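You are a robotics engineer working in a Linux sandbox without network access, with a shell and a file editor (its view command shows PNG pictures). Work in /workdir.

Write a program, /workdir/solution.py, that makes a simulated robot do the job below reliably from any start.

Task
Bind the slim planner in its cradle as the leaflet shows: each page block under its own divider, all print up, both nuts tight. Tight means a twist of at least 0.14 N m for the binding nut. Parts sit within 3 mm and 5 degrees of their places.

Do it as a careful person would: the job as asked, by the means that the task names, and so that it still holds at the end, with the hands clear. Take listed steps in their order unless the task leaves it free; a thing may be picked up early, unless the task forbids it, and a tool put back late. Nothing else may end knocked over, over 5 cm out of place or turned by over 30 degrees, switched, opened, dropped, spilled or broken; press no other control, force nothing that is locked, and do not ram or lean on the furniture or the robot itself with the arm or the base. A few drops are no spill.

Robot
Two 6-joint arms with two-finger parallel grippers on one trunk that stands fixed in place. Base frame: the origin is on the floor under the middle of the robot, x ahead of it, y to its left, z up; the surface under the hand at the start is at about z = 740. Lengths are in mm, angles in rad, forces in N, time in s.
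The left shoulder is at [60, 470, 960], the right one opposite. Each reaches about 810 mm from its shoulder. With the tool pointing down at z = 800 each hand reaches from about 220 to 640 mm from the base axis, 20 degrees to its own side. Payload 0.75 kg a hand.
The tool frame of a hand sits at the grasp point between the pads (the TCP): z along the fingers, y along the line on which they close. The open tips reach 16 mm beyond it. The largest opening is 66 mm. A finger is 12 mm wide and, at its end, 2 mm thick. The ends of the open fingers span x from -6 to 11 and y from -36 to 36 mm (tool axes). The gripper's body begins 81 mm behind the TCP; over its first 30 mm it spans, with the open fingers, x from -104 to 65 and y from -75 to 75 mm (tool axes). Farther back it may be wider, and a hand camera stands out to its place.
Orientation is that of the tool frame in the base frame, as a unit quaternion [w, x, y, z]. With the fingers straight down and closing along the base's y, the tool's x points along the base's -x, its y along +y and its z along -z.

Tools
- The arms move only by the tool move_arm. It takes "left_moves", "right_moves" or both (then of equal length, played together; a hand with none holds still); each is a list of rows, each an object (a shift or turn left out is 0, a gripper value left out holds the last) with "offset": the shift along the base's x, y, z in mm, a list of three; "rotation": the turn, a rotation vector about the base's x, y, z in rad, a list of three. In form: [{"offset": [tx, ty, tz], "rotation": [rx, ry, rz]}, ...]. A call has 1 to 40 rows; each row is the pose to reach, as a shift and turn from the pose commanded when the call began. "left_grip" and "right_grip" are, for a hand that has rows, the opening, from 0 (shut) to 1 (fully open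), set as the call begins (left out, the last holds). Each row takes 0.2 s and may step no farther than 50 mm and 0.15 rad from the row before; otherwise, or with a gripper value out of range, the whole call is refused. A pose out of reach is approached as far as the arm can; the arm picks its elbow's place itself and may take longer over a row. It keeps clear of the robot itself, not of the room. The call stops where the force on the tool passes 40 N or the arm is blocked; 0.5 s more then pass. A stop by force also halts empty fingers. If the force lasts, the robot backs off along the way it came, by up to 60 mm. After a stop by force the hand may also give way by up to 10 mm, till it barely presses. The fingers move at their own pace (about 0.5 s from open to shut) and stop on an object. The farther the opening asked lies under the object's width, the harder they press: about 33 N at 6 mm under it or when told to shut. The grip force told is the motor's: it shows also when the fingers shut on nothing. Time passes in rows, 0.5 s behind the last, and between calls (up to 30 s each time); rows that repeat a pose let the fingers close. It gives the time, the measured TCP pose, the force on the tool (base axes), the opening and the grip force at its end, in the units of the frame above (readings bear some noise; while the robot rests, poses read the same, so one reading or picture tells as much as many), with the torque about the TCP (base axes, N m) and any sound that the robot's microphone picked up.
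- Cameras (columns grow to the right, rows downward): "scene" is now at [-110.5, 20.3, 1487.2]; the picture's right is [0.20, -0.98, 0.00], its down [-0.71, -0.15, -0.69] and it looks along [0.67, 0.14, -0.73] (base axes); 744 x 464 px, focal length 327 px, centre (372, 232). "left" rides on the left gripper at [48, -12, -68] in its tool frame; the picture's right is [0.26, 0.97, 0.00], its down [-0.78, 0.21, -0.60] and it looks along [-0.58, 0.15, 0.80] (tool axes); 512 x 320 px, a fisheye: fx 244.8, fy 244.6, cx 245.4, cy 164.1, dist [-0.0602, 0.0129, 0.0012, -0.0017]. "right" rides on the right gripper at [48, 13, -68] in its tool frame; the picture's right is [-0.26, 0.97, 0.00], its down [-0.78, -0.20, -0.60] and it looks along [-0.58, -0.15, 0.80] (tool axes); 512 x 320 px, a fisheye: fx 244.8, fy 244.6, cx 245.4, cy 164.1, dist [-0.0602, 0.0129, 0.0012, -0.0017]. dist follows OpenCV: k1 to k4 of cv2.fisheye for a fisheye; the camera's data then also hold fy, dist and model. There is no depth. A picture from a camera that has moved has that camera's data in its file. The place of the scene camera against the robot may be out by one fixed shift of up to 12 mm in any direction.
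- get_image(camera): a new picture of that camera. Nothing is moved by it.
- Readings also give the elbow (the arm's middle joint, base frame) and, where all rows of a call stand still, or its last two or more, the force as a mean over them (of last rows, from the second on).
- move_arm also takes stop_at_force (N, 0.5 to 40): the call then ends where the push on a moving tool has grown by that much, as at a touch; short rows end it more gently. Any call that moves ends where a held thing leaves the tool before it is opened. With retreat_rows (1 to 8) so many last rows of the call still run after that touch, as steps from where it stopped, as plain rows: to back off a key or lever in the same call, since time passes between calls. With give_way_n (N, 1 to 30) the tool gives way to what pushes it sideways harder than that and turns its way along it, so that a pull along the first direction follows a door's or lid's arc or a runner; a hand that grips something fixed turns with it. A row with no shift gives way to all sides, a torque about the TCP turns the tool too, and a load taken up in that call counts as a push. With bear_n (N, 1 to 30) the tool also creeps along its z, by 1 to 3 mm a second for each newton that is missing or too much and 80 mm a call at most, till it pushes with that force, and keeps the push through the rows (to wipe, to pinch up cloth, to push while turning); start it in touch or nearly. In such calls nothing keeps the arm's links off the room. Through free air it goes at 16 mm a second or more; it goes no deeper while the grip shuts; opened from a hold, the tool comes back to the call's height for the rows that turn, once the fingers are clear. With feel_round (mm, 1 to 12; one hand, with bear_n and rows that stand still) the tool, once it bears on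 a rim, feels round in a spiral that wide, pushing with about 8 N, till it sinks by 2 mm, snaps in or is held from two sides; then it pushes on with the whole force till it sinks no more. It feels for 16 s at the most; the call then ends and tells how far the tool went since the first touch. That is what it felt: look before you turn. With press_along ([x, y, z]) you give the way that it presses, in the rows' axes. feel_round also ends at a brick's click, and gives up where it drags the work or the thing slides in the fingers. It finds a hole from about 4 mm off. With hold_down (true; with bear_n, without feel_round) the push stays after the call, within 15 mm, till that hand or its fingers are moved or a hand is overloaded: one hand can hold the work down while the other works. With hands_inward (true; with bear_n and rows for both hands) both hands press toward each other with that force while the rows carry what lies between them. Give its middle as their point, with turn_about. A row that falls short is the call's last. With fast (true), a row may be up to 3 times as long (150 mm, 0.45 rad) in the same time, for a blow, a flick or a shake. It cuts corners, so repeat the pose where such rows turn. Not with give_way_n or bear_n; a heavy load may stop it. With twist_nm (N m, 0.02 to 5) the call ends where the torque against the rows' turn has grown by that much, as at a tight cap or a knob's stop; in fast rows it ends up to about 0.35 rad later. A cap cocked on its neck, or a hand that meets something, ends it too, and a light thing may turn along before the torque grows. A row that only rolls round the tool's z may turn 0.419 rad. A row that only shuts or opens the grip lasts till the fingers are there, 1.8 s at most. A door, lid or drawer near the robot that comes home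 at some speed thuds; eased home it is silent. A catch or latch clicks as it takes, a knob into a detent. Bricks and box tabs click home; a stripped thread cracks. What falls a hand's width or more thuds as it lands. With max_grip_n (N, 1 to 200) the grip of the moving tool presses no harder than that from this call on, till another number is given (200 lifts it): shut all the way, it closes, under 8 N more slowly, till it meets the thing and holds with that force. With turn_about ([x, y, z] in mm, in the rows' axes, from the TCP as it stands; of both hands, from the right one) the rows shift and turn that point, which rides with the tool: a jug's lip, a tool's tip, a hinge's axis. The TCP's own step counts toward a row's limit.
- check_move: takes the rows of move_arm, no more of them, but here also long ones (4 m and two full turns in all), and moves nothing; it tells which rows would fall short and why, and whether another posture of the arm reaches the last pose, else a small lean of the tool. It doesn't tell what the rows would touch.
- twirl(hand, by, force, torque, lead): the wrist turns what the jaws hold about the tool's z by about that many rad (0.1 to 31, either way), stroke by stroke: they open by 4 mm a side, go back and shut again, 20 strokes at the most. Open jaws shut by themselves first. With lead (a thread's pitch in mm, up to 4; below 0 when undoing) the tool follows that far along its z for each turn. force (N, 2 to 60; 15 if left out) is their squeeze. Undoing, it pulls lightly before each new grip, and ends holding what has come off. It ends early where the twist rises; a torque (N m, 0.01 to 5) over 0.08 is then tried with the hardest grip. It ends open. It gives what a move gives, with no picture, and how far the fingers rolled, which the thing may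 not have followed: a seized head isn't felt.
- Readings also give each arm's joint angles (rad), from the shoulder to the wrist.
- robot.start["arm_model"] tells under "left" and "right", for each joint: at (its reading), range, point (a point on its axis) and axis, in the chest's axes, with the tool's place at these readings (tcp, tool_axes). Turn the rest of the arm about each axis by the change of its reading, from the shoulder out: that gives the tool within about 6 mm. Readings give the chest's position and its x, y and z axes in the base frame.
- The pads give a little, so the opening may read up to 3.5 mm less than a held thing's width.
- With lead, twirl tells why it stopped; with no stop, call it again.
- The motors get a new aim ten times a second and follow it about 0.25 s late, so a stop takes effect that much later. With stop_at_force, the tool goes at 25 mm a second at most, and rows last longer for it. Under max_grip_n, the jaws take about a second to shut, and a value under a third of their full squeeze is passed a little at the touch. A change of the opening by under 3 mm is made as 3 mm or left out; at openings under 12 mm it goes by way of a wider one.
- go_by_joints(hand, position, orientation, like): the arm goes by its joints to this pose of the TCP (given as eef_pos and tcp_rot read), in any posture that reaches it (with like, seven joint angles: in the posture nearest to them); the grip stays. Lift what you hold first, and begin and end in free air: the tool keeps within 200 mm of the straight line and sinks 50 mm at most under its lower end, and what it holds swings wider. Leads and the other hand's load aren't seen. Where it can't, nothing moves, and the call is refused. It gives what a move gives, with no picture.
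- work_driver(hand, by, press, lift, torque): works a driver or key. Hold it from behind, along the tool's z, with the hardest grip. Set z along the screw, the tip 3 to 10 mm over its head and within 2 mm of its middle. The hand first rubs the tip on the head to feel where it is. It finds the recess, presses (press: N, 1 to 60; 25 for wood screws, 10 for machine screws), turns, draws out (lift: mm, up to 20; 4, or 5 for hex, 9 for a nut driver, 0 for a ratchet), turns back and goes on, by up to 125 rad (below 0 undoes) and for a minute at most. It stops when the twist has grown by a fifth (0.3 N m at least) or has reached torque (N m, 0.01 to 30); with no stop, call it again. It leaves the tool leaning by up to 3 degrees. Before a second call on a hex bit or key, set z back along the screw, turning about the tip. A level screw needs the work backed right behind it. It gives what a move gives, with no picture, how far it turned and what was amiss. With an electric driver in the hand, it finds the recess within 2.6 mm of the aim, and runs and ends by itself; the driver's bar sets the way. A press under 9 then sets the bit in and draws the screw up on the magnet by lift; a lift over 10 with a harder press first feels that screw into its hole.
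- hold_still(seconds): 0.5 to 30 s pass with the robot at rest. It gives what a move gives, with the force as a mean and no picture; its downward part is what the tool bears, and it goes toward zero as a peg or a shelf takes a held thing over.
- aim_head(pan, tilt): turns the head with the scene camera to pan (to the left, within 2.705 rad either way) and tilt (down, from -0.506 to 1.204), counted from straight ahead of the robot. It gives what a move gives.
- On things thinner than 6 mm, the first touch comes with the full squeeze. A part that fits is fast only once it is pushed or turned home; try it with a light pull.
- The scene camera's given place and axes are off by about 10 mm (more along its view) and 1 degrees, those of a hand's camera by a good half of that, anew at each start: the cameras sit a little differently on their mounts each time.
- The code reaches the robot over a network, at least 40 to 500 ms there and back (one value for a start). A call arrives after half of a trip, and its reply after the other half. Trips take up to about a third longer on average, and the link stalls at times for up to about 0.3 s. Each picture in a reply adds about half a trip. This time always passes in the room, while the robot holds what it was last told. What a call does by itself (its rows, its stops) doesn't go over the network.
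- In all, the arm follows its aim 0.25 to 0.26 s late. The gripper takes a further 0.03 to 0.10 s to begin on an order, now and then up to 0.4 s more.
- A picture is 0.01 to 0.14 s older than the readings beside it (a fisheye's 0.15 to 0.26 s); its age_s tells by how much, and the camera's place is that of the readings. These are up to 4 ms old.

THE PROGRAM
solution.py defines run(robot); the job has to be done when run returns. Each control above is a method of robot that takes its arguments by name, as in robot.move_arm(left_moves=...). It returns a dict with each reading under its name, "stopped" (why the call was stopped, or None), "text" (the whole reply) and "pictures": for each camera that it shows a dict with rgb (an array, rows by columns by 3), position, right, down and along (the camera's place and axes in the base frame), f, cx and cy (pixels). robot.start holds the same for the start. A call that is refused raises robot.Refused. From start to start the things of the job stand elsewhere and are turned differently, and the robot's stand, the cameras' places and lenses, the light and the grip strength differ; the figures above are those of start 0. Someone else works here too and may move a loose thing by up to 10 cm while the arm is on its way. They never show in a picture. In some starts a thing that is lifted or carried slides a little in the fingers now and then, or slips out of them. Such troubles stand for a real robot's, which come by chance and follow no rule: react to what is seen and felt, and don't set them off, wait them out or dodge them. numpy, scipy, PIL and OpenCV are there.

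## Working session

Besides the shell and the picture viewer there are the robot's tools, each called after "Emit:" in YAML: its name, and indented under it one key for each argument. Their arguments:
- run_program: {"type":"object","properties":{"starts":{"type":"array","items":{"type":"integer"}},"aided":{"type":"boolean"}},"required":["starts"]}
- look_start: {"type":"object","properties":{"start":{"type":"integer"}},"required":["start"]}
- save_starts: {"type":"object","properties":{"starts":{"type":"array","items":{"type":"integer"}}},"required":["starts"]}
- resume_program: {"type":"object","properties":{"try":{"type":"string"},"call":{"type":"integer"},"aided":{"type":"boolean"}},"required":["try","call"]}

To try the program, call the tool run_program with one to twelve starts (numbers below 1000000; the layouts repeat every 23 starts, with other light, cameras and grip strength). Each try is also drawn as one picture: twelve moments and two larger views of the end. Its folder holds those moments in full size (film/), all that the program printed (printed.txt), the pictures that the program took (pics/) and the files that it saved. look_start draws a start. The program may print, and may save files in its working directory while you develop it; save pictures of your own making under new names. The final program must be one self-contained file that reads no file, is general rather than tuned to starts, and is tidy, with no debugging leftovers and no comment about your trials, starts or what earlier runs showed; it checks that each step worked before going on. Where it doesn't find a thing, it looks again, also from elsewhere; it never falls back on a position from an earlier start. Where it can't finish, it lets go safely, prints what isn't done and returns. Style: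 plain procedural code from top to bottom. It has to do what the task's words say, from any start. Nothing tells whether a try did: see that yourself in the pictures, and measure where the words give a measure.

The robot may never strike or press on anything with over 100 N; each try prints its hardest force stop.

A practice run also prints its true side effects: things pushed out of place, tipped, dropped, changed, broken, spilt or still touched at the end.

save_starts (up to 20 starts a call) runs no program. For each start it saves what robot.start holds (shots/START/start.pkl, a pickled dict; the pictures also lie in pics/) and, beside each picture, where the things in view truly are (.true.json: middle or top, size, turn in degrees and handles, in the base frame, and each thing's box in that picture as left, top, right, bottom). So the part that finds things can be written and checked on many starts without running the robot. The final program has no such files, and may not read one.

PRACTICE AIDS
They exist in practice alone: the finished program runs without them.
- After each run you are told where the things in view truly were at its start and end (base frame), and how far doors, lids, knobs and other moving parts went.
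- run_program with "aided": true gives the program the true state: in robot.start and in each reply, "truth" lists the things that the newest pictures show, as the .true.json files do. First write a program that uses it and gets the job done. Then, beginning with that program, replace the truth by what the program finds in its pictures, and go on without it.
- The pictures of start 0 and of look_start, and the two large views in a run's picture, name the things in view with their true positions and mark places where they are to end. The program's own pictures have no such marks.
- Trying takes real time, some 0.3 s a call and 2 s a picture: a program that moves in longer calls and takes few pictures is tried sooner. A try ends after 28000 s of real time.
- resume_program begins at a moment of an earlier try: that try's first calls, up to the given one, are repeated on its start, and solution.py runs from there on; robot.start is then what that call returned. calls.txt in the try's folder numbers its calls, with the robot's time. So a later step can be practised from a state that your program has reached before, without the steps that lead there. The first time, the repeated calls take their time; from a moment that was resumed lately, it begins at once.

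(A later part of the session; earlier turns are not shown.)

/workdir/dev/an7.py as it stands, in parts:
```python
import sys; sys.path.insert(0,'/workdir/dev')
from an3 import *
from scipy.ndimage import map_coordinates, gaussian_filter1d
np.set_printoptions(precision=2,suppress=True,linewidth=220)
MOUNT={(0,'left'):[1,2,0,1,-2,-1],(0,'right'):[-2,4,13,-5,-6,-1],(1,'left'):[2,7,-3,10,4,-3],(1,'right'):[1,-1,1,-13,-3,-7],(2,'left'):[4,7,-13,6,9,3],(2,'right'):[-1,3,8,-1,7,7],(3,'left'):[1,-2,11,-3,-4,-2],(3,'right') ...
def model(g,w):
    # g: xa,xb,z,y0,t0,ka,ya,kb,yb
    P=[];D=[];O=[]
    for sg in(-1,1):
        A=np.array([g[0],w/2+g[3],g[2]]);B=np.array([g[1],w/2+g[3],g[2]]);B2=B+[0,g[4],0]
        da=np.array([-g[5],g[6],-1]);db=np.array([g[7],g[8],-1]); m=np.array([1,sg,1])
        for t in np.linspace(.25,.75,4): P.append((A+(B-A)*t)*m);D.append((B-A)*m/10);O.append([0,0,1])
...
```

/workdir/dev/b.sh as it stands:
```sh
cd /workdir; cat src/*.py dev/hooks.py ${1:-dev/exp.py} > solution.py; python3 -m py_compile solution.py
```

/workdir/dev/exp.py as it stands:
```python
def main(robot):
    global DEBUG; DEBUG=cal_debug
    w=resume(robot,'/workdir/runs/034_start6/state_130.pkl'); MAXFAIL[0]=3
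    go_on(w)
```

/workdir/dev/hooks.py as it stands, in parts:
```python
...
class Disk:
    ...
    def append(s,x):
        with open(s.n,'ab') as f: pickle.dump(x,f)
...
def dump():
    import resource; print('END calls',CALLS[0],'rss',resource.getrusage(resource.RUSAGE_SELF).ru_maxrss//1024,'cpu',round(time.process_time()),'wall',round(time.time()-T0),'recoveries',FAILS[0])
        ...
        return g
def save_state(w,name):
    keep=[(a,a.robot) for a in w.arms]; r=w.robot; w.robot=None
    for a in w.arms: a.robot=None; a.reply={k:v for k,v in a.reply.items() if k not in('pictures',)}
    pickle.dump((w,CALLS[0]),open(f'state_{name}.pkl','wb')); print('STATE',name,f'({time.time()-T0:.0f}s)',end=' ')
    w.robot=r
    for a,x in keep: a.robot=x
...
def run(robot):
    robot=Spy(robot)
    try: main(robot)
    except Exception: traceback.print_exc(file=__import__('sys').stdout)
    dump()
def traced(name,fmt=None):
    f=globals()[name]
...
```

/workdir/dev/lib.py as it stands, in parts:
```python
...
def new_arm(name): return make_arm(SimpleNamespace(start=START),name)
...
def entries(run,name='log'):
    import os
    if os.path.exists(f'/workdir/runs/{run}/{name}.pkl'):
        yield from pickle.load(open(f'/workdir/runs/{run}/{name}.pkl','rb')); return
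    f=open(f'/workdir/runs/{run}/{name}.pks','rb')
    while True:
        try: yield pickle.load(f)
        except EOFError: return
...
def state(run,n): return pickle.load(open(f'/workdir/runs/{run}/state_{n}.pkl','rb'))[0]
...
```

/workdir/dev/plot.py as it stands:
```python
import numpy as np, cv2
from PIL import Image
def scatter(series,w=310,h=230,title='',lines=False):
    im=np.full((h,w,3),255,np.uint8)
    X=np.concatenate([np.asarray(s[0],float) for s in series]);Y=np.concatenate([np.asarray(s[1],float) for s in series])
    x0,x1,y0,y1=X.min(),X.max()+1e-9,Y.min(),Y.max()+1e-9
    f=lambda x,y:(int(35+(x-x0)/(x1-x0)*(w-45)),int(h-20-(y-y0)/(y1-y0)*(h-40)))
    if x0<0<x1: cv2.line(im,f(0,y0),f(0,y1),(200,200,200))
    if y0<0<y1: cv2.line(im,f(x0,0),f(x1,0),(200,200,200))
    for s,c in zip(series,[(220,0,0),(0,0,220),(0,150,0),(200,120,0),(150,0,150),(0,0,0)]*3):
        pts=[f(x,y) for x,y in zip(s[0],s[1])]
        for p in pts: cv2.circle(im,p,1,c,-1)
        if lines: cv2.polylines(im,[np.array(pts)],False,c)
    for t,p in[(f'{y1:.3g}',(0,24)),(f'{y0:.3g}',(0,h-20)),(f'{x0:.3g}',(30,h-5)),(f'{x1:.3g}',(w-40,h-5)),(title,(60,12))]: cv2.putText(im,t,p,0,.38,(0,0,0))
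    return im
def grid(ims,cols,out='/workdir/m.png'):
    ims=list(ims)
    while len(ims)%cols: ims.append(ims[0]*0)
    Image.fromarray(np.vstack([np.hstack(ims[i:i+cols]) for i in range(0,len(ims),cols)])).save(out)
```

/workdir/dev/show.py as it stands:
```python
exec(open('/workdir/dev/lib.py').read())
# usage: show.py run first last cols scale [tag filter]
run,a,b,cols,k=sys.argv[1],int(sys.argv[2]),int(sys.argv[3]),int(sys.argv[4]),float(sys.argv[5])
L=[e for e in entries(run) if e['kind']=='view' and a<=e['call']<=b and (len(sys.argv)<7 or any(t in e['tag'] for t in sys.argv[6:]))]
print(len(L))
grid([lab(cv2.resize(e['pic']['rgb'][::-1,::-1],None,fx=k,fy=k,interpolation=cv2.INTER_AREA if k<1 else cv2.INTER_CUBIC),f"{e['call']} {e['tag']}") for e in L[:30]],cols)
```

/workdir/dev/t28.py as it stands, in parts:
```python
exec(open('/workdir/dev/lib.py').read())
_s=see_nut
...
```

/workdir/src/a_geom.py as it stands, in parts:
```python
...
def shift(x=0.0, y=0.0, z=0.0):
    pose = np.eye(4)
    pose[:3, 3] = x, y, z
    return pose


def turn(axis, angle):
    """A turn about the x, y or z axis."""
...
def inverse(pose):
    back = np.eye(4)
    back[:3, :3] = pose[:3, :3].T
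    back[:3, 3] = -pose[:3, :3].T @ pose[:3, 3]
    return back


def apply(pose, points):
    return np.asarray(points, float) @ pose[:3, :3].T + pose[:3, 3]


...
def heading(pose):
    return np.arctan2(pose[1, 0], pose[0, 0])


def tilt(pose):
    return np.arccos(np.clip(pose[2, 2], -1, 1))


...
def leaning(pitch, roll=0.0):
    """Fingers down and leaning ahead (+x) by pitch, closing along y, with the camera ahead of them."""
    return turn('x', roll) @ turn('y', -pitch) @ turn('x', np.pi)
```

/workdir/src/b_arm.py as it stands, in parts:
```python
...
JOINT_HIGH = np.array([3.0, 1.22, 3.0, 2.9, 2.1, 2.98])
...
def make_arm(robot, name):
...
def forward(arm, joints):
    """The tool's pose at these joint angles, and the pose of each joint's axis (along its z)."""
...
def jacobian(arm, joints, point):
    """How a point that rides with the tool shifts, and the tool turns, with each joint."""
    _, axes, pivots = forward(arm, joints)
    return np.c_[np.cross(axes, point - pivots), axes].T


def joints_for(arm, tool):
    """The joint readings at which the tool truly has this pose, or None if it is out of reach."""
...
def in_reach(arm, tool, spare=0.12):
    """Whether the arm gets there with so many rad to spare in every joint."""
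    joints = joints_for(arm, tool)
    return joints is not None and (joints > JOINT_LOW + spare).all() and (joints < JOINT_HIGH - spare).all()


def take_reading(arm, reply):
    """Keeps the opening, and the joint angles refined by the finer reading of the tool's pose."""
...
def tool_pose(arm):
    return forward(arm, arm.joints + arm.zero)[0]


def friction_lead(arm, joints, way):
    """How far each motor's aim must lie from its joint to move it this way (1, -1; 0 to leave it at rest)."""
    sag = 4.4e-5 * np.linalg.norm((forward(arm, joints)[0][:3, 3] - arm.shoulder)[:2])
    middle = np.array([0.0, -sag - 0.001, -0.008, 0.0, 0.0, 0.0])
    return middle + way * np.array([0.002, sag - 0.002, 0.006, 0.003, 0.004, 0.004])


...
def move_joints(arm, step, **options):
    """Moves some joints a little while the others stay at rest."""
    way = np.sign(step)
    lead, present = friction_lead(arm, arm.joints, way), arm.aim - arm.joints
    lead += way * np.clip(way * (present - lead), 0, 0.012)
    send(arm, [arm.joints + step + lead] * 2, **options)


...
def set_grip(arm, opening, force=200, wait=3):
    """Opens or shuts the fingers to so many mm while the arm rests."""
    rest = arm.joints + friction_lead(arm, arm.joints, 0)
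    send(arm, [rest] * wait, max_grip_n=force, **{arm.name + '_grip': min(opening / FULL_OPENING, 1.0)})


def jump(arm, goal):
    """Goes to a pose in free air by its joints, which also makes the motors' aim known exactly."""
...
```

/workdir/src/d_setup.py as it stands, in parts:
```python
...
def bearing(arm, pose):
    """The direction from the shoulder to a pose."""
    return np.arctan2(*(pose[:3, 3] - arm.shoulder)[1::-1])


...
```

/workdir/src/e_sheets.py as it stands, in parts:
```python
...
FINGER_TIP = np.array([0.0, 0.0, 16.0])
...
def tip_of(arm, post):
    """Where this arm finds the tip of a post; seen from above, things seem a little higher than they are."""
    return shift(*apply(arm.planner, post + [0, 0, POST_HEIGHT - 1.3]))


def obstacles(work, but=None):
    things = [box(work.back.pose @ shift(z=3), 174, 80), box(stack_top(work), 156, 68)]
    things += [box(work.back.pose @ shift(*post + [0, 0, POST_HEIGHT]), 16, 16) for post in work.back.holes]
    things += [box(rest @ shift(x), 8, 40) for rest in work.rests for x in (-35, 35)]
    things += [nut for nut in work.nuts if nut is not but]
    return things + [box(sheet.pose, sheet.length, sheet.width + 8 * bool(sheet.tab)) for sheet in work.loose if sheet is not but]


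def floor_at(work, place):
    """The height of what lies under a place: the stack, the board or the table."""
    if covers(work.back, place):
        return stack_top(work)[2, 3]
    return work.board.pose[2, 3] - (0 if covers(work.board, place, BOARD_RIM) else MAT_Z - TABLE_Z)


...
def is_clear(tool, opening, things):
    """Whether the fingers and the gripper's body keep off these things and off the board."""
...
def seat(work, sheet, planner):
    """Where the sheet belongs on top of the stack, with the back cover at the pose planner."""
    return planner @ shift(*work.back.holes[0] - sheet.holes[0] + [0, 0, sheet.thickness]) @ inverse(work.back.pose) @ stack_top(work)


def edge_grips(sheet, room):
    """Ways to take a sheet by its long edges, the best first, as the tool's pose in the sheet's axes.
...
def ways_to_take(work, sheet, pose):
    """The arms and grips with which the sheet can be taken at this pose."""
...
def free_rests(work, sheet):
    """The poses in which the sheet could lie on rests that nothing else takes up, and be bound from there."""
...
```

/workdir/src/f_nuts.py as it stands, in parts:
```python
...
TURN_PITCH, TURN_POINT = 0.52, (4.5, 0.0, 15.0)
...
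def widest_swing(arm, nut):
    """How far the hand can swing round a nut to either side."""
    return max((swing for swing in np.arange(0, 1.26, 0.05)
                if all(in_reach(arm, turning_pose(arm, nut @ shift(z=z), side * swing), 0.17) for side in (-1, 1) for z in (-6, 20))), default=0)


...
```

```bash
cd /workdir; pkill -f "sleep 60" ; sort -k3 -n /tmp/mem.txt | grep Mem | tail -1; python3 - <<'E'
p='dev/hooks.py'; s=open(p).read()
s=s.replace('''    try: main(robot)
    except Exception: traceback.print_exc(file=__import__('sys').stdout)
    dump()
''','''    import sys
    out=sys.stdout; sys.stdout=open('trace.txt','w',buffering=1)
    try: main(robot)
    except Abort as e: print('ABORT',e)
    except Exception: traceback.print_exc(file=sys.stdout)
    dump(); sys.stdout.close(); sys.stdout=out
    lines=open('trace.txt').read().split('\\n')
    print('\\n'.join([l[l.index('Trying')-7:][:90] for l in lines if 'Trying again' in l][:6]+[l[-150:] for l in lines[-4:] if l and 'Trying' not in l and 'stroke' not in l]))
''')
open(p,'w').write(s)
E
cat > dev/t29.py <<'E'
exec(open('/workdir/dev/lib.py').read())
w=state('036_start4',486)
for a in w.arms: print(a.name,a.zero.round(3))
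s=w.loose[0]; print(s.name,s.pose[:3,3],np.degrees(heading(s.pose)),[n.pose[:3,3] for n in w.nuts])
ways=list(ways_to_take(w,s,s.pose)); print(len(ways))
for a,g in ways[:10]: print(a.name,apply(g,FINGER_TIP).round(1),np.degrees(np.pi-tilt(g)).round(),joints_for(a,s.pose@g))
print(len(free_rests(w,s)))
things=obstacles(w,s)
for g in edge_grips(s,s.pose[2,3]-floor_at(w,s.pose[:3,3])):
    for a in w.arms:
        if in_reach(a,s.pose@g,0.0): print(a.name,apply(g,FINGER_TIP).round(1),np.degrees(np.pi-tilt(g)).round(),round(g[2,1],2),joints_for(a,s.pose@g),is_clear(s.pose@g,66,things),is_clear(s.pose@g,66,[]))
E
python3 dev/t29.py | head -50; grep -h "approach .*rest \[" runs/036_start*/printed.txt | cut -c1-100
```

```text
Mem:            3984        1991        1611          13         608        1993
left [-0.   -0.    0.    0.03 -0.04  0.12]
right [-0.    0.01  0.   -0.04  0.01  0.01]
blue block [625.4   72.95 763.35] 89.24980520963923 []
0
10
left [52.  -0.  -9.9] 34.0 -0.12 [0.39 1.21 0.63 0.55 1.08 1.57] True True
left [60.  -0.  -9.9] 31.0 -0.12 [0.4  1.2  0.62 0.47 1.1  1.62] True True
left [60.  -0.  -9.9] 34.0 -0.12 [0.38 1.19 0.67 0.56 1.07 1.54] True True
  [232] approach left tip [-6.  -9.5] rest [488. 297.  -1.]
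  [436] approach left tip [60.   -9.68] rest [486. 207. 179.]
  [583] approach right tip [-34.  -7.] rest [ 481. -123.   -1.]
  [229] approach left tip [-6.  -9.5] rest [481. 301.  -0.]
  [427] approach left tip [ 52.   -10.78] rest [481. 210. 180.]
  [546] approach right tip [-52.    -6.42] rest [ 480. -120.   -0.]
  [228] approach left tip [-6.  -9.5] rest [475. 302.  -0.]
  [423] approach left tip [34.   -9.72] rest [475. 212. 180.]
  [531] approach right tip [-24.    -6.22] rest [ 475. -118.    0.]
  [255] approach left tip [-6.  -9.5] rest [486. 298.  -1.]
  [228] approach left tip [-6.  -9.5] rest [483. 302.  -0.]
  [437] approach left tip [ 52.   -10.39] rest [483. 212. 180.]
  [580] approach right tip [-34.    -6.97] rest [ 481. -119.   -0.]
  [268] approach left tip [-6.  -9.5] rest [477. 304.  -0.]
  [472] approach left tip [ 34.   -10.23] rest [476. 214. 180.]
  [584] approach right tip [-24.    -6.33] rest [ 476. -207.   -0.]
```

```bash
cd /workdir; python3 - <<'E'
import pickle,numpy as np
s=pickle.load(open('shots/0/start.pkl','rb')); print(s['arm_model']['left']['range'])
exec(open('/workdir/dev/lib.py').read())
import glob
for st in (1,2,3,4,5,6,11,13,15,19):
    w=state(f'036_start{st}',sorted(int(f.split('_')[-1][:-4]) for f in glob.glob(f'runs/036_start{st}/state_*.pkl'))[0])
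    mx={a:max(m['reply'][a+'_joint angles'][1] for m in entries(f'036_start{st}','moves')) for a in('left','right')}
    b=[x for x in w.loose if x.name=='blue block'][0]
    print(st,w.arms[0].zero.round(3),w.arms[1].zero.round(3),mx,w.back.pose[:3,3].round(),b.pose[:3,3].round())
E
grep -n "check_move" -r dev/*.py | head
```

```text
[[-3.05433, 3.05433], [-1.81514, 1.22173], [0.0, 0.0], [0.03491, 3.10669], [-3.05433, 3.05433], [-1.8326, 2.19911], [-3.05433, 3.05433]]
1 [ 0.04  0.01 -0.02 -0.07 -0.03  0.02] [-0.03 -0.   -0.    0.03  0.03 -0.01] {'left': 1.176, 'right': 1.208} [488.  -6. 768.] [626.  71. 766.]
2 [-0.   -0.01  0.    0.03 -0.03 -0.  ] [ 0.01  0.   -0.01 -0.04  0.01 -0.03] {'left': 1.079, 'right': 1.126} [487.  -4. 768.] [625.  75. 767.]
3 [-0.01 -0.    0.01  0.02  0.01  0.01] [ 0.01  0.    0.   -0.05  0.02  0.03] {'left': 1.175, 'right': 1.182} [480.  -1. 766.] [617.  79. 763.]
4 [-0.   -0.    0.    0.03 -0.04  0.12] [-0.    0.01  0.   -0.04  0.01  0.01] {'left': 1.119, 'right': 1.211} [488.  -6. 765.] [625.  73. 763.]
5 [ 0.03 -0.    0.01 -0.07 -0.03 -0.02] [ 0.01 -0.   -0.   -0.04  0.   -0.01] {'left': 1.197, 'right': 1.216} [486.  -2. 769.] [623.  78. 767.]
6 [ 0.02  0.   -0.   -0.04  0.02 -0.08] [ 0.01 -0.    0.   -0.04  0.02  0.01] {'left': 1.173, 'right': 1.201} [481.  -0. 768.] [618.  80. 766.]
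11 [-0.01 -0.   -0.    0.06 -0.03 -0.01] [-0.04 -0.   -0.    0.07  0.03 -0.01] {'left': 1.079, 'right': 1.126} [489.  -4. 765.] [626.  75. 762.]
13 [-0.01 -0.01 -0.    0.05  0.    0.  ] [ 0.02  0.01 -0.   -0.08  0.01 -0.01] {'left': 1.157, 'right': 1.201} [486.  -3. 768.] [622.  76. 767.]
15 [-0.    0.   -0.01 -0.01  0.02  0.01] [ 0.01  0.   -0.   -0.02 -0.01 -0.05] {'left': 1.061, 'right': 1.141} [485.   2. 767.] [621.  83. 766.]
19 [ 0.01 -0.    0.   -0.04  0.01 -0.03] [ 0.01 -0.01  0.   -0.    0.01  0.07] {'left': 1.084, 'right': 1.131} [483.   2. 768.] [620.  82. 765.]
```

```bash
cd /workdir; cat > dev/t29.py <<'E'
exec(open('/workdir/dev/lib.py').read())
w=state('036_start4',486); JOINT_HIGH[1]=1.5
s=w.loose[0]; a=w.arms[0]; things=obstacles(w,s)
for roll in (0,-0.12,-0.16,-0.2):
  for pitch in (0.52,0.58,0.64):
    row=[]
    for x in (-24,-34,-44,-52,-60,-66):
        room=s.pose[2,3]-floor_at(w,s.pose[:3,3])
        depth = min(max(s.thickness + 2.5, 5.5) + 25 * abs(roll), max(room - 2 - 33 * abs(roll), s.thickness * (roll == 0)))
        g=turn('z', np.pi) @ shift(x, 0, -depth) @ leaning(pitch, -roll) @ shift(*-FINGER_TIP)
        js=[joints_for(a,s.pose@turn('z', np.pi) @ shift(x, 0, -depth) @ leaning(pitch, r) @ shift(*-FINGER_TIP)) for r in (roll,-roll)]
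        js=[j[1] if j is not None else 9 for j in js]
        row.append(f'{min(js):.3f} {int(is_clear(s.pose@g,66,things))}')
    print(roll,pitch,round(depth,1),round(depth-30*abs(roll),1),row)
print('press')
for st,n in ((11,130),(15,130),(19,130)):
    import glob
    w=state(f'036_start{st}',sorted(int(f.split('_')[-1][:-4]) for f in glob.glob(f'runs/036_start{st}/state_*.pkl'))[0])
    for a in w.arms:
        place=seat(w,w.loose[0],a.planner)
        print(st,a.name,[ (lambda j: None if j is None else j[1].round(2))(joints_for(a,shift(z=-7)@place@shift(0,15)@turn('z',h*-a.side)@leaning(p)@shift(0,0,-16))) for p,h in((.35,0),(.5,0),(.35,.6),(.5,.6),(.35,.9))])
E
python3 dev/t29.py; grep -v stroke runs/036_start2/printed.txt | head -12 | cut -c1-150;  python3 dev/show.py 036_start2 150 190 3 1
```

```text
0 0.52 9.5 9.5 ['9.000 1', '9.000 1', '9.000 1', '9.000 1', '9.000 1', '9.000 1']
0 0.58 9.5 9.5 ['9.000 1', '9.000 1', '9.000 1', '9.000 1', '9.000 1', '9.000 1']
0 0.64 9.5 9.5 ['9.000 1', '9.000 1', '9.000 1', '9.000 1', '9.000 1', '9.000 1']
-0.12 0.52 9.9 6.3 ['9.000 1', '1.301 1', '1.252 1', '1.223 1', '1.198 1', '1.182 1']
-0.12 0.58 9.9 6.3 ['1.322 1', '1.270 1', '1.233 1', '1.209 1', '1.188 1', '1.174 1']
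-0.12 0.64 9.9 6.3 ['1.293 1', '1.254 1', '1.223 1', '1.202 1', '1.184 1', '1.171 1']
-0.16 0.52 8.6 3.8 ['1.269 1', '1.226 1', '1.193 1', '1.171 1', '1.151 1', '1.137 1']
-0.16 0.58 8.6 3.8 ['1.245 1', '1.211 1', '1.183 1', '1.163 1', '1.145 1', '1.133 1']
-0.16 0.64 8.6 3.8 ['1.233 0', '1.204 0', '1.179 0', '1.161 0', '1.145 0', '1.134 0']
-0.2 0.52 7.3 1.3 ['1.207 1', '1.175 1', '1.148 1', '1.129 1', '1.111 1', '1.099 1']
-0.2 0.58 7.3 1.3 ['1.193 1', '1.166 1', '1.142 1', '1.125 1', '1.109 1', '1.098 1']
-0.2 0.64 7.3 1.3 ['1.188 0', '1.163 0', '1.142 0', '1.126 0', '1.111 0', '1.101 0']
press
11 left [np.float64(1.05), np.float64(0.99), np.float64(0.95), np.float64(0.87), None]
11 right [np.float64(1.25), np.float64(1.13), np.float64(1.05), np.float64(0.95), None]
15 left [np.float64(1.01), np.float64(0.96), np.float64(0.91), np.float64(0.83), None]
15 right [np.float64(1.26), np.float64(1.12), np.float64(1.05), np.float64(0.95), None]
19 left [np.float64(1.01), np.float64(0.96), np.float64(0.91), np.float64(0.83), None]
19 right [np.float64(1.24), np.float64(1.12), np.float64(1.05), np.float64(0.95), None]
   calib 67 0.4 1.14 z 759.9
   calib 73 0.4 1.11 z 760.0
   calib 73 0.37 1.04 z 759.9
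  [121] see_planner [ 0.12  0.16  1.07  0.    0.   -0.03]
  [130] see_planner [-0.4  -0.42  0.96  0.    0.   -0.01]
STATE 130 (254s) pink block
  [140] approach right tip [ 6.  -9.5] rest None
  [168] start_on_posts True [-1.  -1.  -7.6 -2.   0.  -0.3]
  [177] lower_on_posts slid [-0.  -0.2  1.8  4.3  0.   0. ] open 50.4
   on stack pink block [ 8.  2. 26. -0.] 0.69 0.03 [181] Trying again: no grip reaches the pink block.
[186] Trying again: no grip reaches the pink block.
[190] Trying again: no grip reaches the pink block.
7
```

View /workdir/m.png

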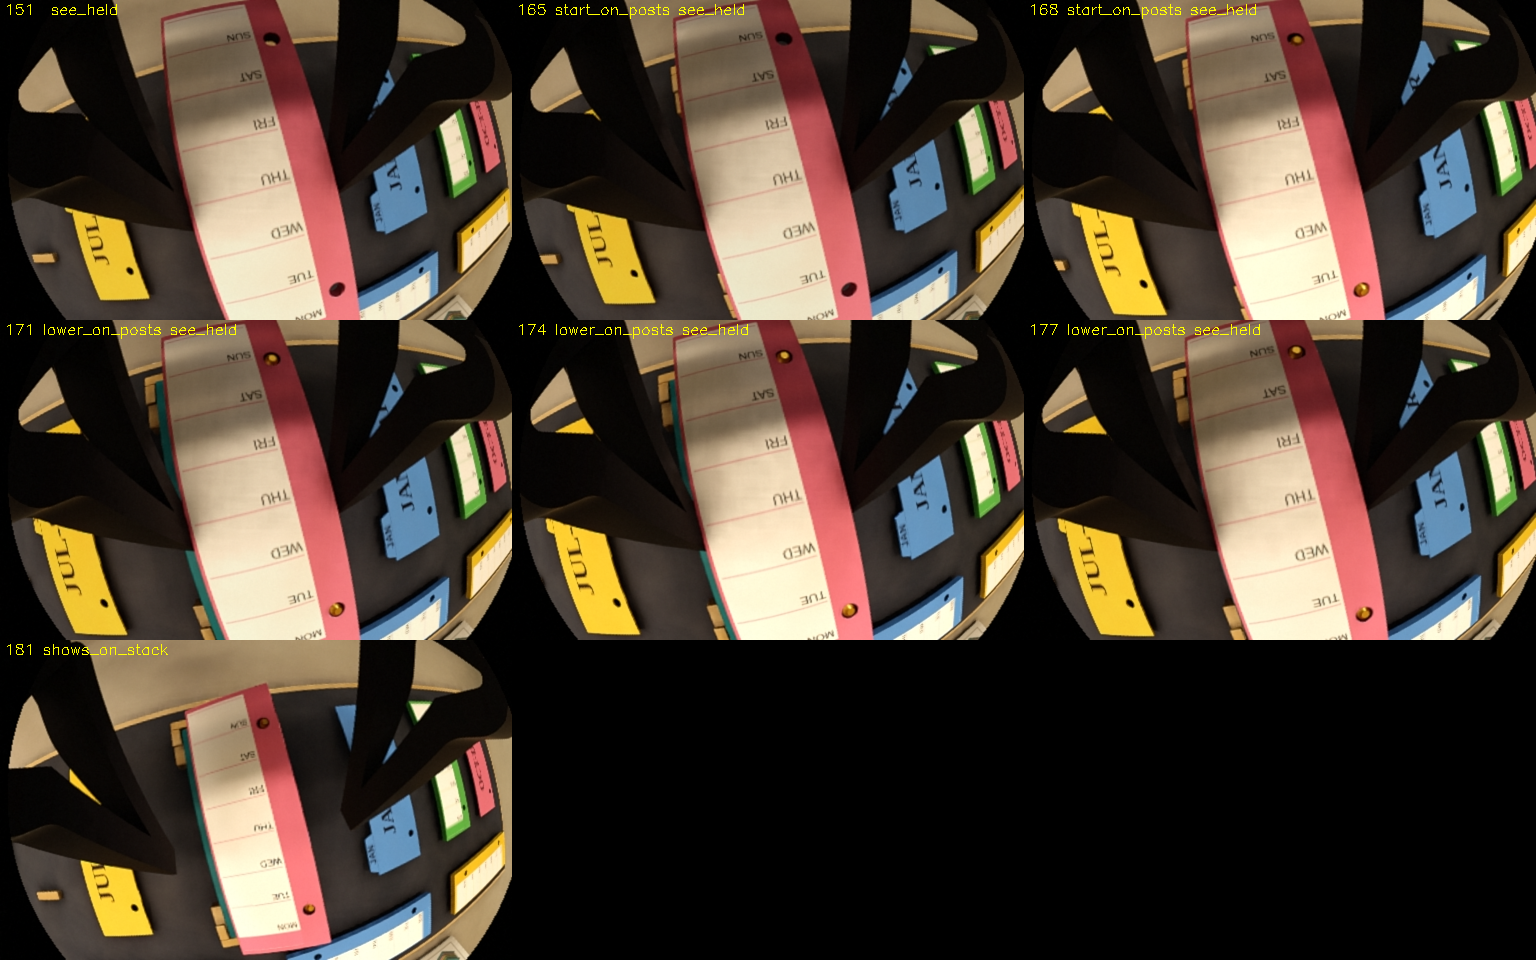

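```bash
cd /workdir; cat > dev/mv.py <<'E'
exec(open('/workdir/dev/lib.py').read())
import os
run,name,a,b=sys.argv[1],sys.argv[2],int(sys.argv[3]),int(sys.argv[4])
sts=sorted(int(f.split('_')[-1][:-4]) for f in glob.glob(f'/workdir/runs/{run}/state_*.pkl') if f.split('_')[-1][:-4].isdigit())
w=state(run,sts[0]); arm=[x for x in w.arms if x.name==name][0]
for m in entries(run,'moves'):
    if a<=m['call']<=b:
        r=m['reply']; take_reading(arm,r); t=tool_pose(arm); f=apply(t,FINGER_TIP)
        print(m['call'],m['tag'][:12],r['time_s'],'tip',f.round(1),'head %.1f roll %.1f pitch %.1f'%(np.degrees(heading(t)),np.degrees(np.arcsin(t[2,1])),np.degrees(np.arcsin(t[2,0]))),'F',r[name+'_wrist_force'],'T',r[name+'_wrist_torque'],r[name+'_grip_width'],r['stopped'] or '')
print(arm.planner[:3,3],np.degrees(heading(arm.planner)))
E
python3 dev/mv.py 036_start2 right 160 180; grep -h "lower_on_posts\|Trying" runs/036_start{1,3,4,5,6,13}/printed.txt | cut -c1-170
```

```text
160 start_on_pos 217.2 tip [495.6   1.1 824.7] head -1.5 roll -0.2 pitch 30.5 F [-5.8, -7.4, -1.9] T [0.21, -0.01, 0.06] 50.2 
161 start_on_pos 218.3 tip [494.1  -0.3 815.8] head -1.2 roll 0.4 pitch 30.0 F [-0.6, -1.5, 0.7] T [-0.02, -0.01, -0.03] 50.2 
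162 start_on_pos 219.3 tip [493.5  -0.6 820.3] head -1.3 roll 0.2 pitch 30.0 F [3.6, 5.2, -2.4] T [0.11, -0.11, 0.03] 50.2 
163 start_on_pos 220.3 tip [494.9  -0.1 821.3] head -1.6 roll -0.1 pitch 30.4 F [-0.4, -0.3, -0.7] T [-0.14, 0.12, -0.09] 50.2 
166 start_on_pos 222.7 tip [492.6  -2.2 806.3] head -1.2 roll 0.9 pitch 29.7 F [-0.6, 0.4, 2.6] T [-0.08, -0.04, -0.02] 50.2 
169 lower_on_pos 225.9 tip [494.2   4.9 806. ] head -2.5 roll -2.1 pitch 30.3 F [4.6, 8.5, 4.4] T [-0.11, -0.02, -0.01] 50.2 
172 lower_on_pos 228.9 tip [494.7   3.2 804.5] head -2.4 roll -1.9 pitch 30.4 F [-3.7, -2.7, 9.5] T [0.22, -0.08, 0.01] 50.3 
175 lower_on_pos 231.8 tip [495.1   1.4 801.7] head -2.2 roll -1.6 pitch 30.5 F [2.3, 4.3, 8.7] T [-0.02, -0.04, -0.01] 50.4 
178 lower_on_pos 234.4 tip [493.4  -2.2 795.1] head -2.0 roll -1.1 pitch 30.0 F [6.1, 9.9, -1.9] T [-0.2, 0.04, -0.09] 66.0 
179 shows_on_sta 235.8 tip [492.   -1.6 842.7] head -0.9 roll -0.3 pitch 29.8 F [-2.0, -1.1, -3.2] T [0.11, -0.12, 0.06] 66.0 
[486.99  -4.54 769.12] -0.49042837662338046
  [212] lower_on_posts slid [-0.5 -0.1  0.3  0.6  7.3 -0. ] open 50.2
  [333] lower_on_posts slid [ 0.4  0.1 -0.8 -0.4 -3.5 -0.1] open 50.2
[456] Trying again: the left arm did not get through: stopped in row 5 (left hand): the held thing left the tool; the commanded pose is now the measured one.
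[1342] Trying again: the fingers missed the nut.
[1360] Trying again: a post is not to be seen.
[1375] Trying again: a post is not to be seen.
[1390] Trying again: a post is not to be seen.
[1405] Trying again: a post is not to be seen.
[486] Trying again: no grip reaches the blue block.
[490] Trying again: no grip reaches the blue block.
[495] Trying again: no grip reaches the blue block.
[500] Trying again: no grip reaches the blue block.
[505] Trying again: no grip reaches the blue block.
  [207] lower_on_posts slid [ 1.3  0.3 -1.8  1.3 -2.4  0. ] open 50.2
[243] Trying again: the yellow block slipped out.
[457] Trying again: the left arm did not get through: stopped in row 4 (left hand): the held thing left the tool; the commanded pose is now the measured one.
   stroke 21 0.01 -0.07;   stroke 22 0.01 -0.07;[994] Trying again: the left arm did not get through: stopped in row 2 (left hand): the held thing left the tool; the comm
[1012] Trying again: a post is not to be seen.
[1027] Trying again: a post is not to be seen.
[144] Trying again: the right arm did not get through: stopped in row 5 (right hand): the held thing left the tool; the commanded pose is now the measured one.
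[1041] Trying again: a nut does not stay in place.
[1158] Trying again: no grip reaches a nut.
```

```bash
cd /workdir; sed -n '/screw 50/,$p' runs/036_start5/printed.txt | cut -c1-200 | head -16; cat > dev/sc.py <<'E'
exec(open('/workdir/dev/lib.py').read())
run,a,b,post=sys.argv[1],int(sys.argv[2]),int(sys.argv[3]),int(sys.argv[4])
sts=sorted(int(f.split('_')[-1][:-4]) for f in glob.glob(f'/workdir/runs/{run}/state_*.pkl') if f.split('_')[-1][:-4].isdigit())
w=state(run,sts[0]); arm=max(w.arms, key=lambda arm: widest_swing(arm, tip_of(arm, w.back.holes[1]))); name=arm.name
tip=tip_of(arm,w.back.holes[post])
for m in entries(run,'moves'):
    if a<=m['call']<=b:
        r=m['reply']; take_reading(arm,r); t=tool_pose(arm); f=apply(t,TURN_POINT)-tip[:3,3]
        lev=t@inverse(leaning(-TURN_PITCH)); ang=(heading(lev)-bearing(arm,tip))%(2*np.pi)-np.pi
        print(m['call'],f.round(1),'own',(lev[:3,:3].T@f)[:2].round(1),'ang %.2f tilt %.1f %.1f'%(ang,*np.degrees(lev[2,:2])),'F',r[name+'_wrist_force'],r[name+'_grip_width'],r['stopped'] or '')
E
python3 dev/sc.py 036_start5 935 996 1 | cut -c1-120
```

```text
STATE 787 (1196s) screw 50.0
   on post [-0.1  0.5 -0. ] 0.87 0.77
   stroke 0 0.01 -0.02;   stroke 1 0.01 -0.02;   stroke 2 0.01 -0.03;   on post [-0.4  0.4 -0.4] 0.9 0.82
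   stroke 3 0.01 -0.04;   stroke 4 0.01 -0.03;   stroke 5 0.01 -0.05;   on post [-0.1  0.2 -0.7] 0.95 0.79
   stroke 6 0.01 -0.09;   stroke 7 0.01 -0.04;   stroke 8 0.01 -0.09;   on post [ 0.9 -0.2  1.7] 0.93 0.81
   stroke 9 0.01 -0.09;   stroke 10 0.01 -0.11;   stroke 11 0.01 -0.11;   on post [ 2.  -2.7  1.6] 0.81 0.81
   stroke 12 0.01 -0.08;   stroke 13 0.01 -0.09;   stroke 14 0.01 -0.07;   on post [ 2.  -3.5  1.4] 0.78 0.77
   stroke 15 0.01 -0.09;   stroke 16 0.01 -0.06;   stroke 17 0.01 0.01;   on post [ 1.5 -4.3  1.1] 0.77 0.69
   stroke 18 0.01 -0.06;   stroke 19 0.01 -0.11;   stroke 20 0.01 -0.02;   on post [ 1.  -4.4  0.4] 0.7 0.62
   stroke 21 0.01 -0.07;   stroke 22 0.01 -0.07;[994] Trying again: the left arm did not get through: stopped in row 2 (left hand): the held thing left the tool; the commanded pose is now the measured
STATE 999 (1938s) nut 50.0
   on post [-0.4 -0.1 -2.8] 0.24 0.23
   on post [-0.4 -0.9  1.7] 0.31 0.24
   on post [-0.3 -0.2 -4.7] 0.26 0.22
[1012] Trying again: a post is not to be seen.
   on post [-0.8 -0.9  0.6] 0.21 0.19
935 [ 3.5 -5.   5. ] own [-3.8  4.8] ang 0.69 tilt -0.4 0.4 F [-5.4, 6.0, -0.6] 30.8 
936 [ 2.4 -4.3  3.1] own [-2.6  4.1] ang 0.69 tilt -0.1 0.3 F [1.6, -1.6, -1.2] 30.8 
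937 [ 2.7 -3.8  4.3] own [-2.9  3.6] ang 0.68 tilt 0.9 0.5 F [-4.4, 5.6, -0.4] 30.8 
938 [ 2.8 -4.1  2.6] own [-3.1  3.8] ang 0.68 tilt -0.0 0.1 F [5.4, -4.5, 1.0] 30.8 
939 [ 3.3 -4.4  7.4] own [-3.6  4.1] ang 0.69 tilt -0.0 0.1 F [-1.1, 2.4, -1.3] 17.8 
940 [ 3.  -2.8  1. ] own [-3.1 -2.7] ang -0.71 tilt 0.3 -0.5 F [-11.1, 6.4, 0.7] 17.8 
941 [ 3.3 -1.7  0.6] own [-2.1 -3.1] ang -0.71 tilt 0.5 -0.5 F [-2.3, 1.7, -0.9] 30.8 
942 [ 2.2 -2.9 -0.5] own [-2.4  2.8] ang 0.70 tilt 0.2 -0.2 F [-8.6, 9.9, 0.1] 30.8 
943 [ 3.2 -4.2  3. ] own [-3.4  4.1] ang 0.71 tilt -0.6 0.1 F [-3.9, 5.3, -1.1] 30.8 
944 [ 2.7 -3.7  2.5] own [-2.9  3.5] ang 0.71 tilt 0.2 0.2 F [-5.5, 6.1, -0.5] 30.8 
945 [ 2.9 -4.4  4.8] own [-3.1  4.3] ang 0.70 tilt 0.3 0.3 F [3.7, -2.4, 0.2] 17.5 
946 [ 3.8 -4.1  4.6] own [-4.5 -3.4] ang -0.71 tilt -0.3 -0.4 F [-9.5, 6.5, 2.4] 17.5 
947 [ 5.4 -4.1  6.3] own [-4.6 -5.1] ang -0.71 tilt -0.3 -0.8 F [6.8, -5.5, 1.2] 30.4 
948 [ 1.7 -3.2 -0.1] own [-1.9  3.1] ang 0.70 tilt 0.2 -0.2 F [-5.3, 6.5, 1.1] 30.4 
949 [ 2.5 -3.4  1.8] own [-2.7  3.3] ang 0.71 tilt -0.5 -0.1 F [-2.0, 1.2, 0.0] 30.4 
950 [ 2.7 -4.5  4.9] own [-2.9  4.4] ang 0.72 tilt -0.5 0.2 F [-3.9, 3.9, -2.1] 18.5 
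951 [ 3.2 -3.   2.2] own [-3.3 -2.8] ang -0.70 tilt 0.2 -0.1 F [-9.9, 6.4, 0.5] 17.8 
952 [ 3.  -1.9  1.6] own [-2.2 -2.8] ang -0.70 tilt 0.5 -0.1 F [9.2, -6.8, -0.4] 31.0 
953 [ 2.4 -3.1  0. ] own [-2.5  3. ] ang 0.70 tilt 0.3 -0.2 F [-7.8, 10.5, 0.3] 31.0 
956 [ 1.9 -2.7  0.6] own [-2.1  2.5] ang 0.70 tilt 0.4 -0.4 F [-6.3, 7.5, 0.1] 18.7 
957 [ 2.6 -3.2  0.3] own [-3.5 -2.3] ang -0.71 tilt 0.2 -0.2 F [-10.0, 6.9, 0.5] 18.7 
958 [ 3.9 -3.3  4.9] own [-3.7 -3.6] ang -0.71 tilt 0.3 -0.3 F [-1.9, 2.2, -0.6] 30.8 
959 [ 2.1 -3.4 -0.7] own [-2.3  3.3] ang 0.70 tilt 0.4 -0.2 F [-3.3, 5.8, 0.6] 30.8 
960 [ 2.9 -3.4  2.1] own [-3.   3.3] ang 0.72 tilt -0.7 -0.5 F [-2.3, 4.8, -0.6] 30.8 
961 [ 2.9 -4.1  5.2] own [-3.1  4. ] ang 0.72 tilt -0.5 -0.5 F [-7.2, 8.2, -2.9] 19.1 
962 [ 2.8 -4.1  1.9] own [-4.3 -2.3] ang -0.70 tilt 0.1 -0.3 F [-9.9, 6.5, 0.7] 19.1 
963 [ 4.5 -4.3  7.5] own [-4.8 -4.1] ang -0.70 tilt 0.1 -0.5 F [-8.8, 5.8, 0.0] 31.0 
964 [ 1.8 -3.2 -0.3] own [-2.   3.1] ang 0.70 tilt 0.4 -0.3 F [-9.0, 11.0, 1.0] 31.0 
965 [ 1.9 -4.6  1.5] own [-2.1  4.5] ang 0.71 tilt -0.5 -0.1 F [-4.5, 6.3, 0.0] 31.0 
966 [ 2.8 -3.4  5.4] own [-2.9  3.3] ang 0.72 tilt -0.5 -0.3 F [-6.3, 7.5, -0.6] 31.0 
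967 [ 1.9 -2.7  3.2] own [-1.9  2.6] ang 0.73 tilt -0.3 -0.1 F [3.7, -4.6, 0.9] 31.0 
968 [ 1.7 -4.4  1.8] own [-1.9  4.3] ang 0.71 tilt 0.5 0.4 F [-3.0, 3.1, -1.1] 31.0 
969 [ 2.1 -4.7  2.2] own [-2.4  4.6] ang 0.71 tilt 0.4 0.5 F [9.0, -8.4, 0.5] 18.7 
970 [ 2.8 -3.8  2.1] own [-4.1 -2.3] ang -0.70 tilt 0.1 -0.2 F [-10.4, 6.3, 1.5] 18.7 
971 [ 3.4 -4.1  6.4] own [-4.4 -2.9] ang -0.71 tilt 0.1 -0.3 F [4.9, -3.8, 0.9] 30.8 
972 [ 1.4 -3.6 -0.7] own [-1.7  3.5] ang 0.70 tilt 0.0 -0.1 F [-8.7, 9.9, 1.1] 30.8 
975 [ 2.3 -4.3  4.8] own [-2.5  4.2] ang 0.71 tilt 0.0 0.1 F [-2.7, 4.1, -0.7] 30.8 
976 [ 2.8 -4.4  5.8] own [-3.   4.3] ang 0.71 tilt -0.1 0.1 F [-3.5, 3.5, 0.2] 30.8 
977 [ 2.4 -4.4  2.1] own [-2.6  4.3] ang 0.71 tilt -0.1 0.3 F [4.5, -5.5, 0.9] 30.8 
978 [ 3.1 -4.8  4.4] own [-3.3  4.7] ang 0.71 tilt -0.2 0.4 F [-6.0, 7.2, 0.1] 17.6 
979 [ 2.3 -5.4  3.9] own [-5.6 -1.7] ang -0.70 tilt 0.1 -0.1 F [-10.5, 6.5, 2.4] 17.6 
980 [ 4.5 -5.7  9. ] own [-6.1 -3.8] ang -0.70 tilt 0.1 -0.2 F [3.7, -3.0, 0.3] 30.6 
981 [ 2.5 -3.7 -0.2] own [-2.8  3.6] ang 0.70 tilt 0.1 -0.1 F [-8.9, 10.3, 0.5] 30.6 
982 [ 1.5 -4.2  4.3] own [-1.7  4.1] ang 0.72 tilt -0.4 -0.3 F [-6.0, 8.0, -1.4] 30.6 
983 [ 2.5 -5.4  3.7] own [-2.7  5.3] ang 0.71 tilt -0.2 0.2 F [-0.1, 0.8, -0.3] 30.6 
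984 [ 2.1 -3.3  2.5] own [-2.2  3.2] ang 0.72 tilt -0.1 -0.2 F [3.0, -4.4, 0.9] 30.6 
985 [ 2.  -3.8  5.3] own [-2.2  3.7] ang 0.72 tilt -0.0 -0.1 F [-2.9, 3.8, -2.3] 17.6 
986 [ 3.4 -4.4  2.6] own [-4.7 -2.9] ang -0.71 tilt -0.1 -0.2 F [-10.1, 6.1, 1.5] 17.6 
987 [ 5.4 -6.   9.7] own [-6.6 -4.8] ang -0.71 tilt -0.3 -0.5 F [-8.5, 5.4, -0.1] 30.6 
988 [ 1.9 -3.7 -0.3] own [-2.1  3.6] ang 0.70 tilt 0.4 -0.4 F [-8.4, 9.1, 1.3] 30.6 
989 [ 3.1 -4.5  9.5] own [-3.3  4.4] ang 0.73 tilt -0.5 -0.3 F [-7.6, 8.5, -0.3] 30.6 
990 [ 1.7 -4.9  2.8] own [-1.8  4.9] ang 0.74 tilt -0.3 0.2 F [2.9, -3.2, 1.3] 30.6 
991 [ 2.1 -4.1  2.8] own [-2.2  4. ] ang 0.72 tilt 0.6 0.2 F [3.2, -3.3, 0.6] 30.6 
992 [ 0.9 -3.6  1.8] own [-1.   3.5] ang 0.71 tilt 0.9 -0.2 F [4.0, -3.9, 0.2] 30.6 
993 [ 0.4 -4.2  3.1] own [-0.6  4.2] ang 0.71 tilt 1.0 -0.0 F [-6.9, 7.4, -0.5] 17.5 
994 [ 0.7 -4.4  8. ] own [-1.1  4.3] ang 0.64 tilt 0.6 -0.1 F [-7.1, 7.9, 0.2] 0.0 stopped in row 2 (left hand): the hel
995 [ 2.9 -7.6 14.2] own [-3.7  7.3] ang 0.65 tilt -0.1 0.6 F [-2.7, 2.3, -2.2] 30.1 
996 [  6.7 -12.   59.2] own [-9.3 13.1] ang 0.65 tilt -1.2 1.8 F [-1.3, -0.2, -2.1] 30.1 
```

```bash
cd /workdir; cat > dev/fr.py <<'E'
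exec(open('/workdir/dev/lib.py').read())
def data(run,name):
    arm=new_arm(name); out=[]
    for m in entries(run,'moves'):
        r=m['reply']; take_reading(arm,r); t=forward(arm,arm.joints)[0]
        J=jacobian(arm,arm.joints,t[:3,3]); tau=J[:3].T@np.array(r[name+'_wrist_force'])/1000+J[3:].T@np.array(r[name+'_wrist_torque'])
        out.append(np.r_[m['call'],arm.joints,tau,np.linalg.norm((t[:3,3]-arm.shoulder)[:2])])
    return np.array(out)
if __name__=='__main__':
  for st in (1,2,3,4,5,6,11,13,15,19):
    for name in('left','right'):
        D=data(f'036_start{st}',name); d=np.diff(D[:,1:7],axis=0); D=D[1:]
        row=[]
        for j in range(6):
            far=D[:,13]>520
            for s in(1,-1):
                k=(s*d[:,j]>0.03)&far
                row.append(np.median(D[k,7+j]) if k.sum()>2 else np.nan)
        print(st,name[0],' | '.join(f'{row[2*j]:5.2f} {row[2*j+1]:5.2f}' for j in range(6)))
E
python3 dev/fr.py
```

```text
1 l -1.00  0.84 |  0.18  0.03 | -2.60  2.13 |  0.00  0.11 |  1.76 -1.85 |  0.00  0.01
1 r -0.80  0.57 |  0.18  1.44 | -1.48  2.12 |  0.10 -0.07 |  0.45 -0.38 |  0.02 -0.01
2 l  0.31 -0.38 |  1.37 -0.33 | -2.52  2.49 | -0.01 -0.06 |  2.28 -1.52 | -0.01  0.01
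2 r -1.06 -0.56 |  1.12  1.04 | -1.81  1.73 | -0.08  0.04 |  1.89 -0.60 |  0.01 -0.00
3 l -1.06  0.38 | -0.71  0.16 | -1.08  2.07 | -0.07  0.05 |  1.84 -0.49 | -0.00 -0.01
3 r -0.68 -0.70 | -0.39  1.68 | -1.35  2.08 |  0.01  0.03 |  0.54 -0.31 |  0.01 -0.01
4 l -0.98 -0.33 |  1.11  1.20 | -2.05  2.79 |  0.00 -0.04 |  2.28 -0.24 | -0.01 -0.01
4 r -0.97 -0.42 |  0.24  0.38 | -1.45  2.39 |  0.01 -0.06 |  0.44 -0.25 |  0.01 -0.00
5 l -0.86  0.92 |  0.61  1.20 | -1.03  2.23 | -0.02  0.06 |  1.39 -0.15 |  0.01 -0.01
5 r -0.65 -0.56 |  0.20  1.67 | -1.13  2.02 |  0.06 -0.04 |  0.19 -0.21 |  0.00  0.00
6 l -0.91  0.60 |  0.16 -0.18 | -2.15  2.05 | -0.06  0.05 |  1.69 -0.84 |  0.00 -0.01
6 r -0.63 -0.45 |  0.27  1.62 | -1.08  1.98 |  0.03  0.03 |  0.10  0.01 |  0.02 -0.02
11 l  0.62 -0.24 |  0.89 -0.18 | -2.09  2.58 | -0.03 -0.14 |  1.85 -1.36 | -0.00  0.02
11 r -0.78 -0.74 |  1.52  0.87 | -1.92  2.64 |  0.02  0.03 |  1.71 -1.13 | -0.00  0.01
13 l -1.10  0.72 |  0.57  0.14 | -2.40  2.32 | -0.05  0.19 |  1.71 -1.20 |  0.00 -0.01
13 r -0.84 -0.12 |  0.45  1.68 | -1.60  2.42 |  0.10 -0.06 |  0.57 -0.32 |  0.00 -0.00
15 l  0.27 -0.36 |  1.18  0.32 | -1.83  2.76 |  0.07 -0.02 |  2.33 -1.45 | -0.02 -0.00
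15 r -0.50 -0.82 |  1.14 -0.10 | -1.85  2.17 | -0.02 -0.01 |  1.99 -0.43 |  0.01  0.01
19 l -0.12 -0.34 |  1.32  0.44 | -1.70  2.52 | -0.03  0.02 |  2.35 -0.93 | -0.01  0.01
19 r -1.01  0.22 |  1.14 -0.03 | -1.55  1.74 | -0.02 -0.03 |  1.19 -0.58 |  0.00  0.02
```

```bash
cd /workdir; python3 - <<'E'
p='dev/hooks.py'; s=open(p).read()
s=s.replace("def save_state(","""_send=send; AIMS=Disk('aims.pks')
def send(arm,aims,**k):
    before=arm.joints.copy(),arm.aim.copy()
    try: _send(arm,aims,**k)
    finally: AIMS.append(dict(call=CALLS[0],tag=TAG[0],arm=arm.name,before=before[0],aim0=before[1],aims=np.array(aims),joints=arm.joints.copy(),aim=arm.aim.copy(),opening=arm.opening,grip=k.get(arm.name+'_grip')))
def save_state(""",1)
open(p,'w').write(s)
E
cat > dev/exp.py <<'E'
def main(robot):
    arms=[make_arm(robot,n) for n in('left','right')]
    for arm in arms: jump(arm, shift(330, 400 * arm.side, 950) @ turn('z', np.pi) @ leaning(0))
    for arm in arms:
        for name,q in (('far',[0.0,0.93,0.98,0.45,1.0,-0.6]),('near',[0.0,0.55,1.45,0.3,0.9,0.2])):
            q=np.array(q); t=forward(arm,q)[0]; print(arm.name,name,t[:3,3])
            jump(arm,shift(z=60)@t); TAG[0]='go'
            send(arm,[q+friction_lead(arm,q,0)]*2)
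            mid=q+friction_lead(arm,q,0); amp=np.array([0.012,0.05,0.025,0.016,0.016,0.016])
            TAG[0]=name
            for u in list(np.linspace(0,-1,3)[1:])+list(np.linspace(-1,1,11)[1:])+list(np.linspace(1,-1,11)[1:]):
                send(arm,[mid+u*amp]*2)
            TAG[0]=name+' hold'
            for way in (1,-1):
                step=way*np.array([0.01,0.02,0.01,0.01,0.01,0.01])
                move_joints(arm,step); send(arm,[arm.aim]*5,**{arm.name+'_grip':0.3}); send(arm,[arm.aim]*5,**{arm.name+'_grip':0.5}); set_grip(arm,20,wait=5); set_grip(arm,31)
            TAG[0]='go'; jump(arm,shift(z=100)@t)
E
python3 - <<'E'
exec(open('/workdir/dev/lib.py').read())
a=new_arm('left')
for q in ([0.0,0.93,0.98,0.45,1.0,-0.6],[0.0,0.55,1.45,0.3,0.9,0.2]): t=forward(a,np.array(q))[0]; print(t[:3,3],t[:3,2])
for m in entries('036_start5','moves'):
    if m['call'] in(938,940,200,600): print(m['reply']['left_joint angles'],m['reply']['right_joint angles'])
E
sh dev/b.sh
```

```text
[670.29 396.87 813.15] [ 0.26 -0.37 -0.89]
[590.93 423.75 872.17] [ 0.25 -0.23 -0.94]
[0.183, -0.12, 0.0, 2.086, -0.061, 1.042, -2.44] [0.826, 0.658, 0.0, 1.522, -0.574, 0.695, -1.85]
[0.84, 1.044, 0.0, 0.702, -0.347, 1.084, 0.963] [0.204, -0.133, 0.0, 2.107, -0.087, 0.998, -2.459]
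[0.616, 1.049, 0.0, 0.696, 0.49, 1.089, -0.942] [0.204, -0.133, 0.0, 2.107, -0.087, 0.998, -2.459]
```

```bash
cd /workdir; sed -i 's/\[0.0,0.93,0.98,0.45,1.0,-0.6\]/[0.0,1.02,0.72,-0.35,1.08,0.9]/; s/\[0.0,0.55,1.45,0.3,0.9,0.2\]/[0.0,0.7,1.4,0.3,0.8,0.2]/' dev/exp.py; sh dev/b.sh; python3 - <<'E'
exec(open('/workdir/dev/lib.py').read())
a=new_arm('left')
for q in ([0.0,1.02,0.72,-0.35,1.08,0.9],[0.0,0.7,1.4,0.3,0.8,0.2]): t=forward(a,np.array(q))[0]; print(t[:3,3],t[:3,2])
E
```

```text
[707.34 530.42 836.76] [ 0.33  0.3  -0.9 ]
[608.67 427.64 811.2 ] [ 0.26 -0.21 -0.94]
```

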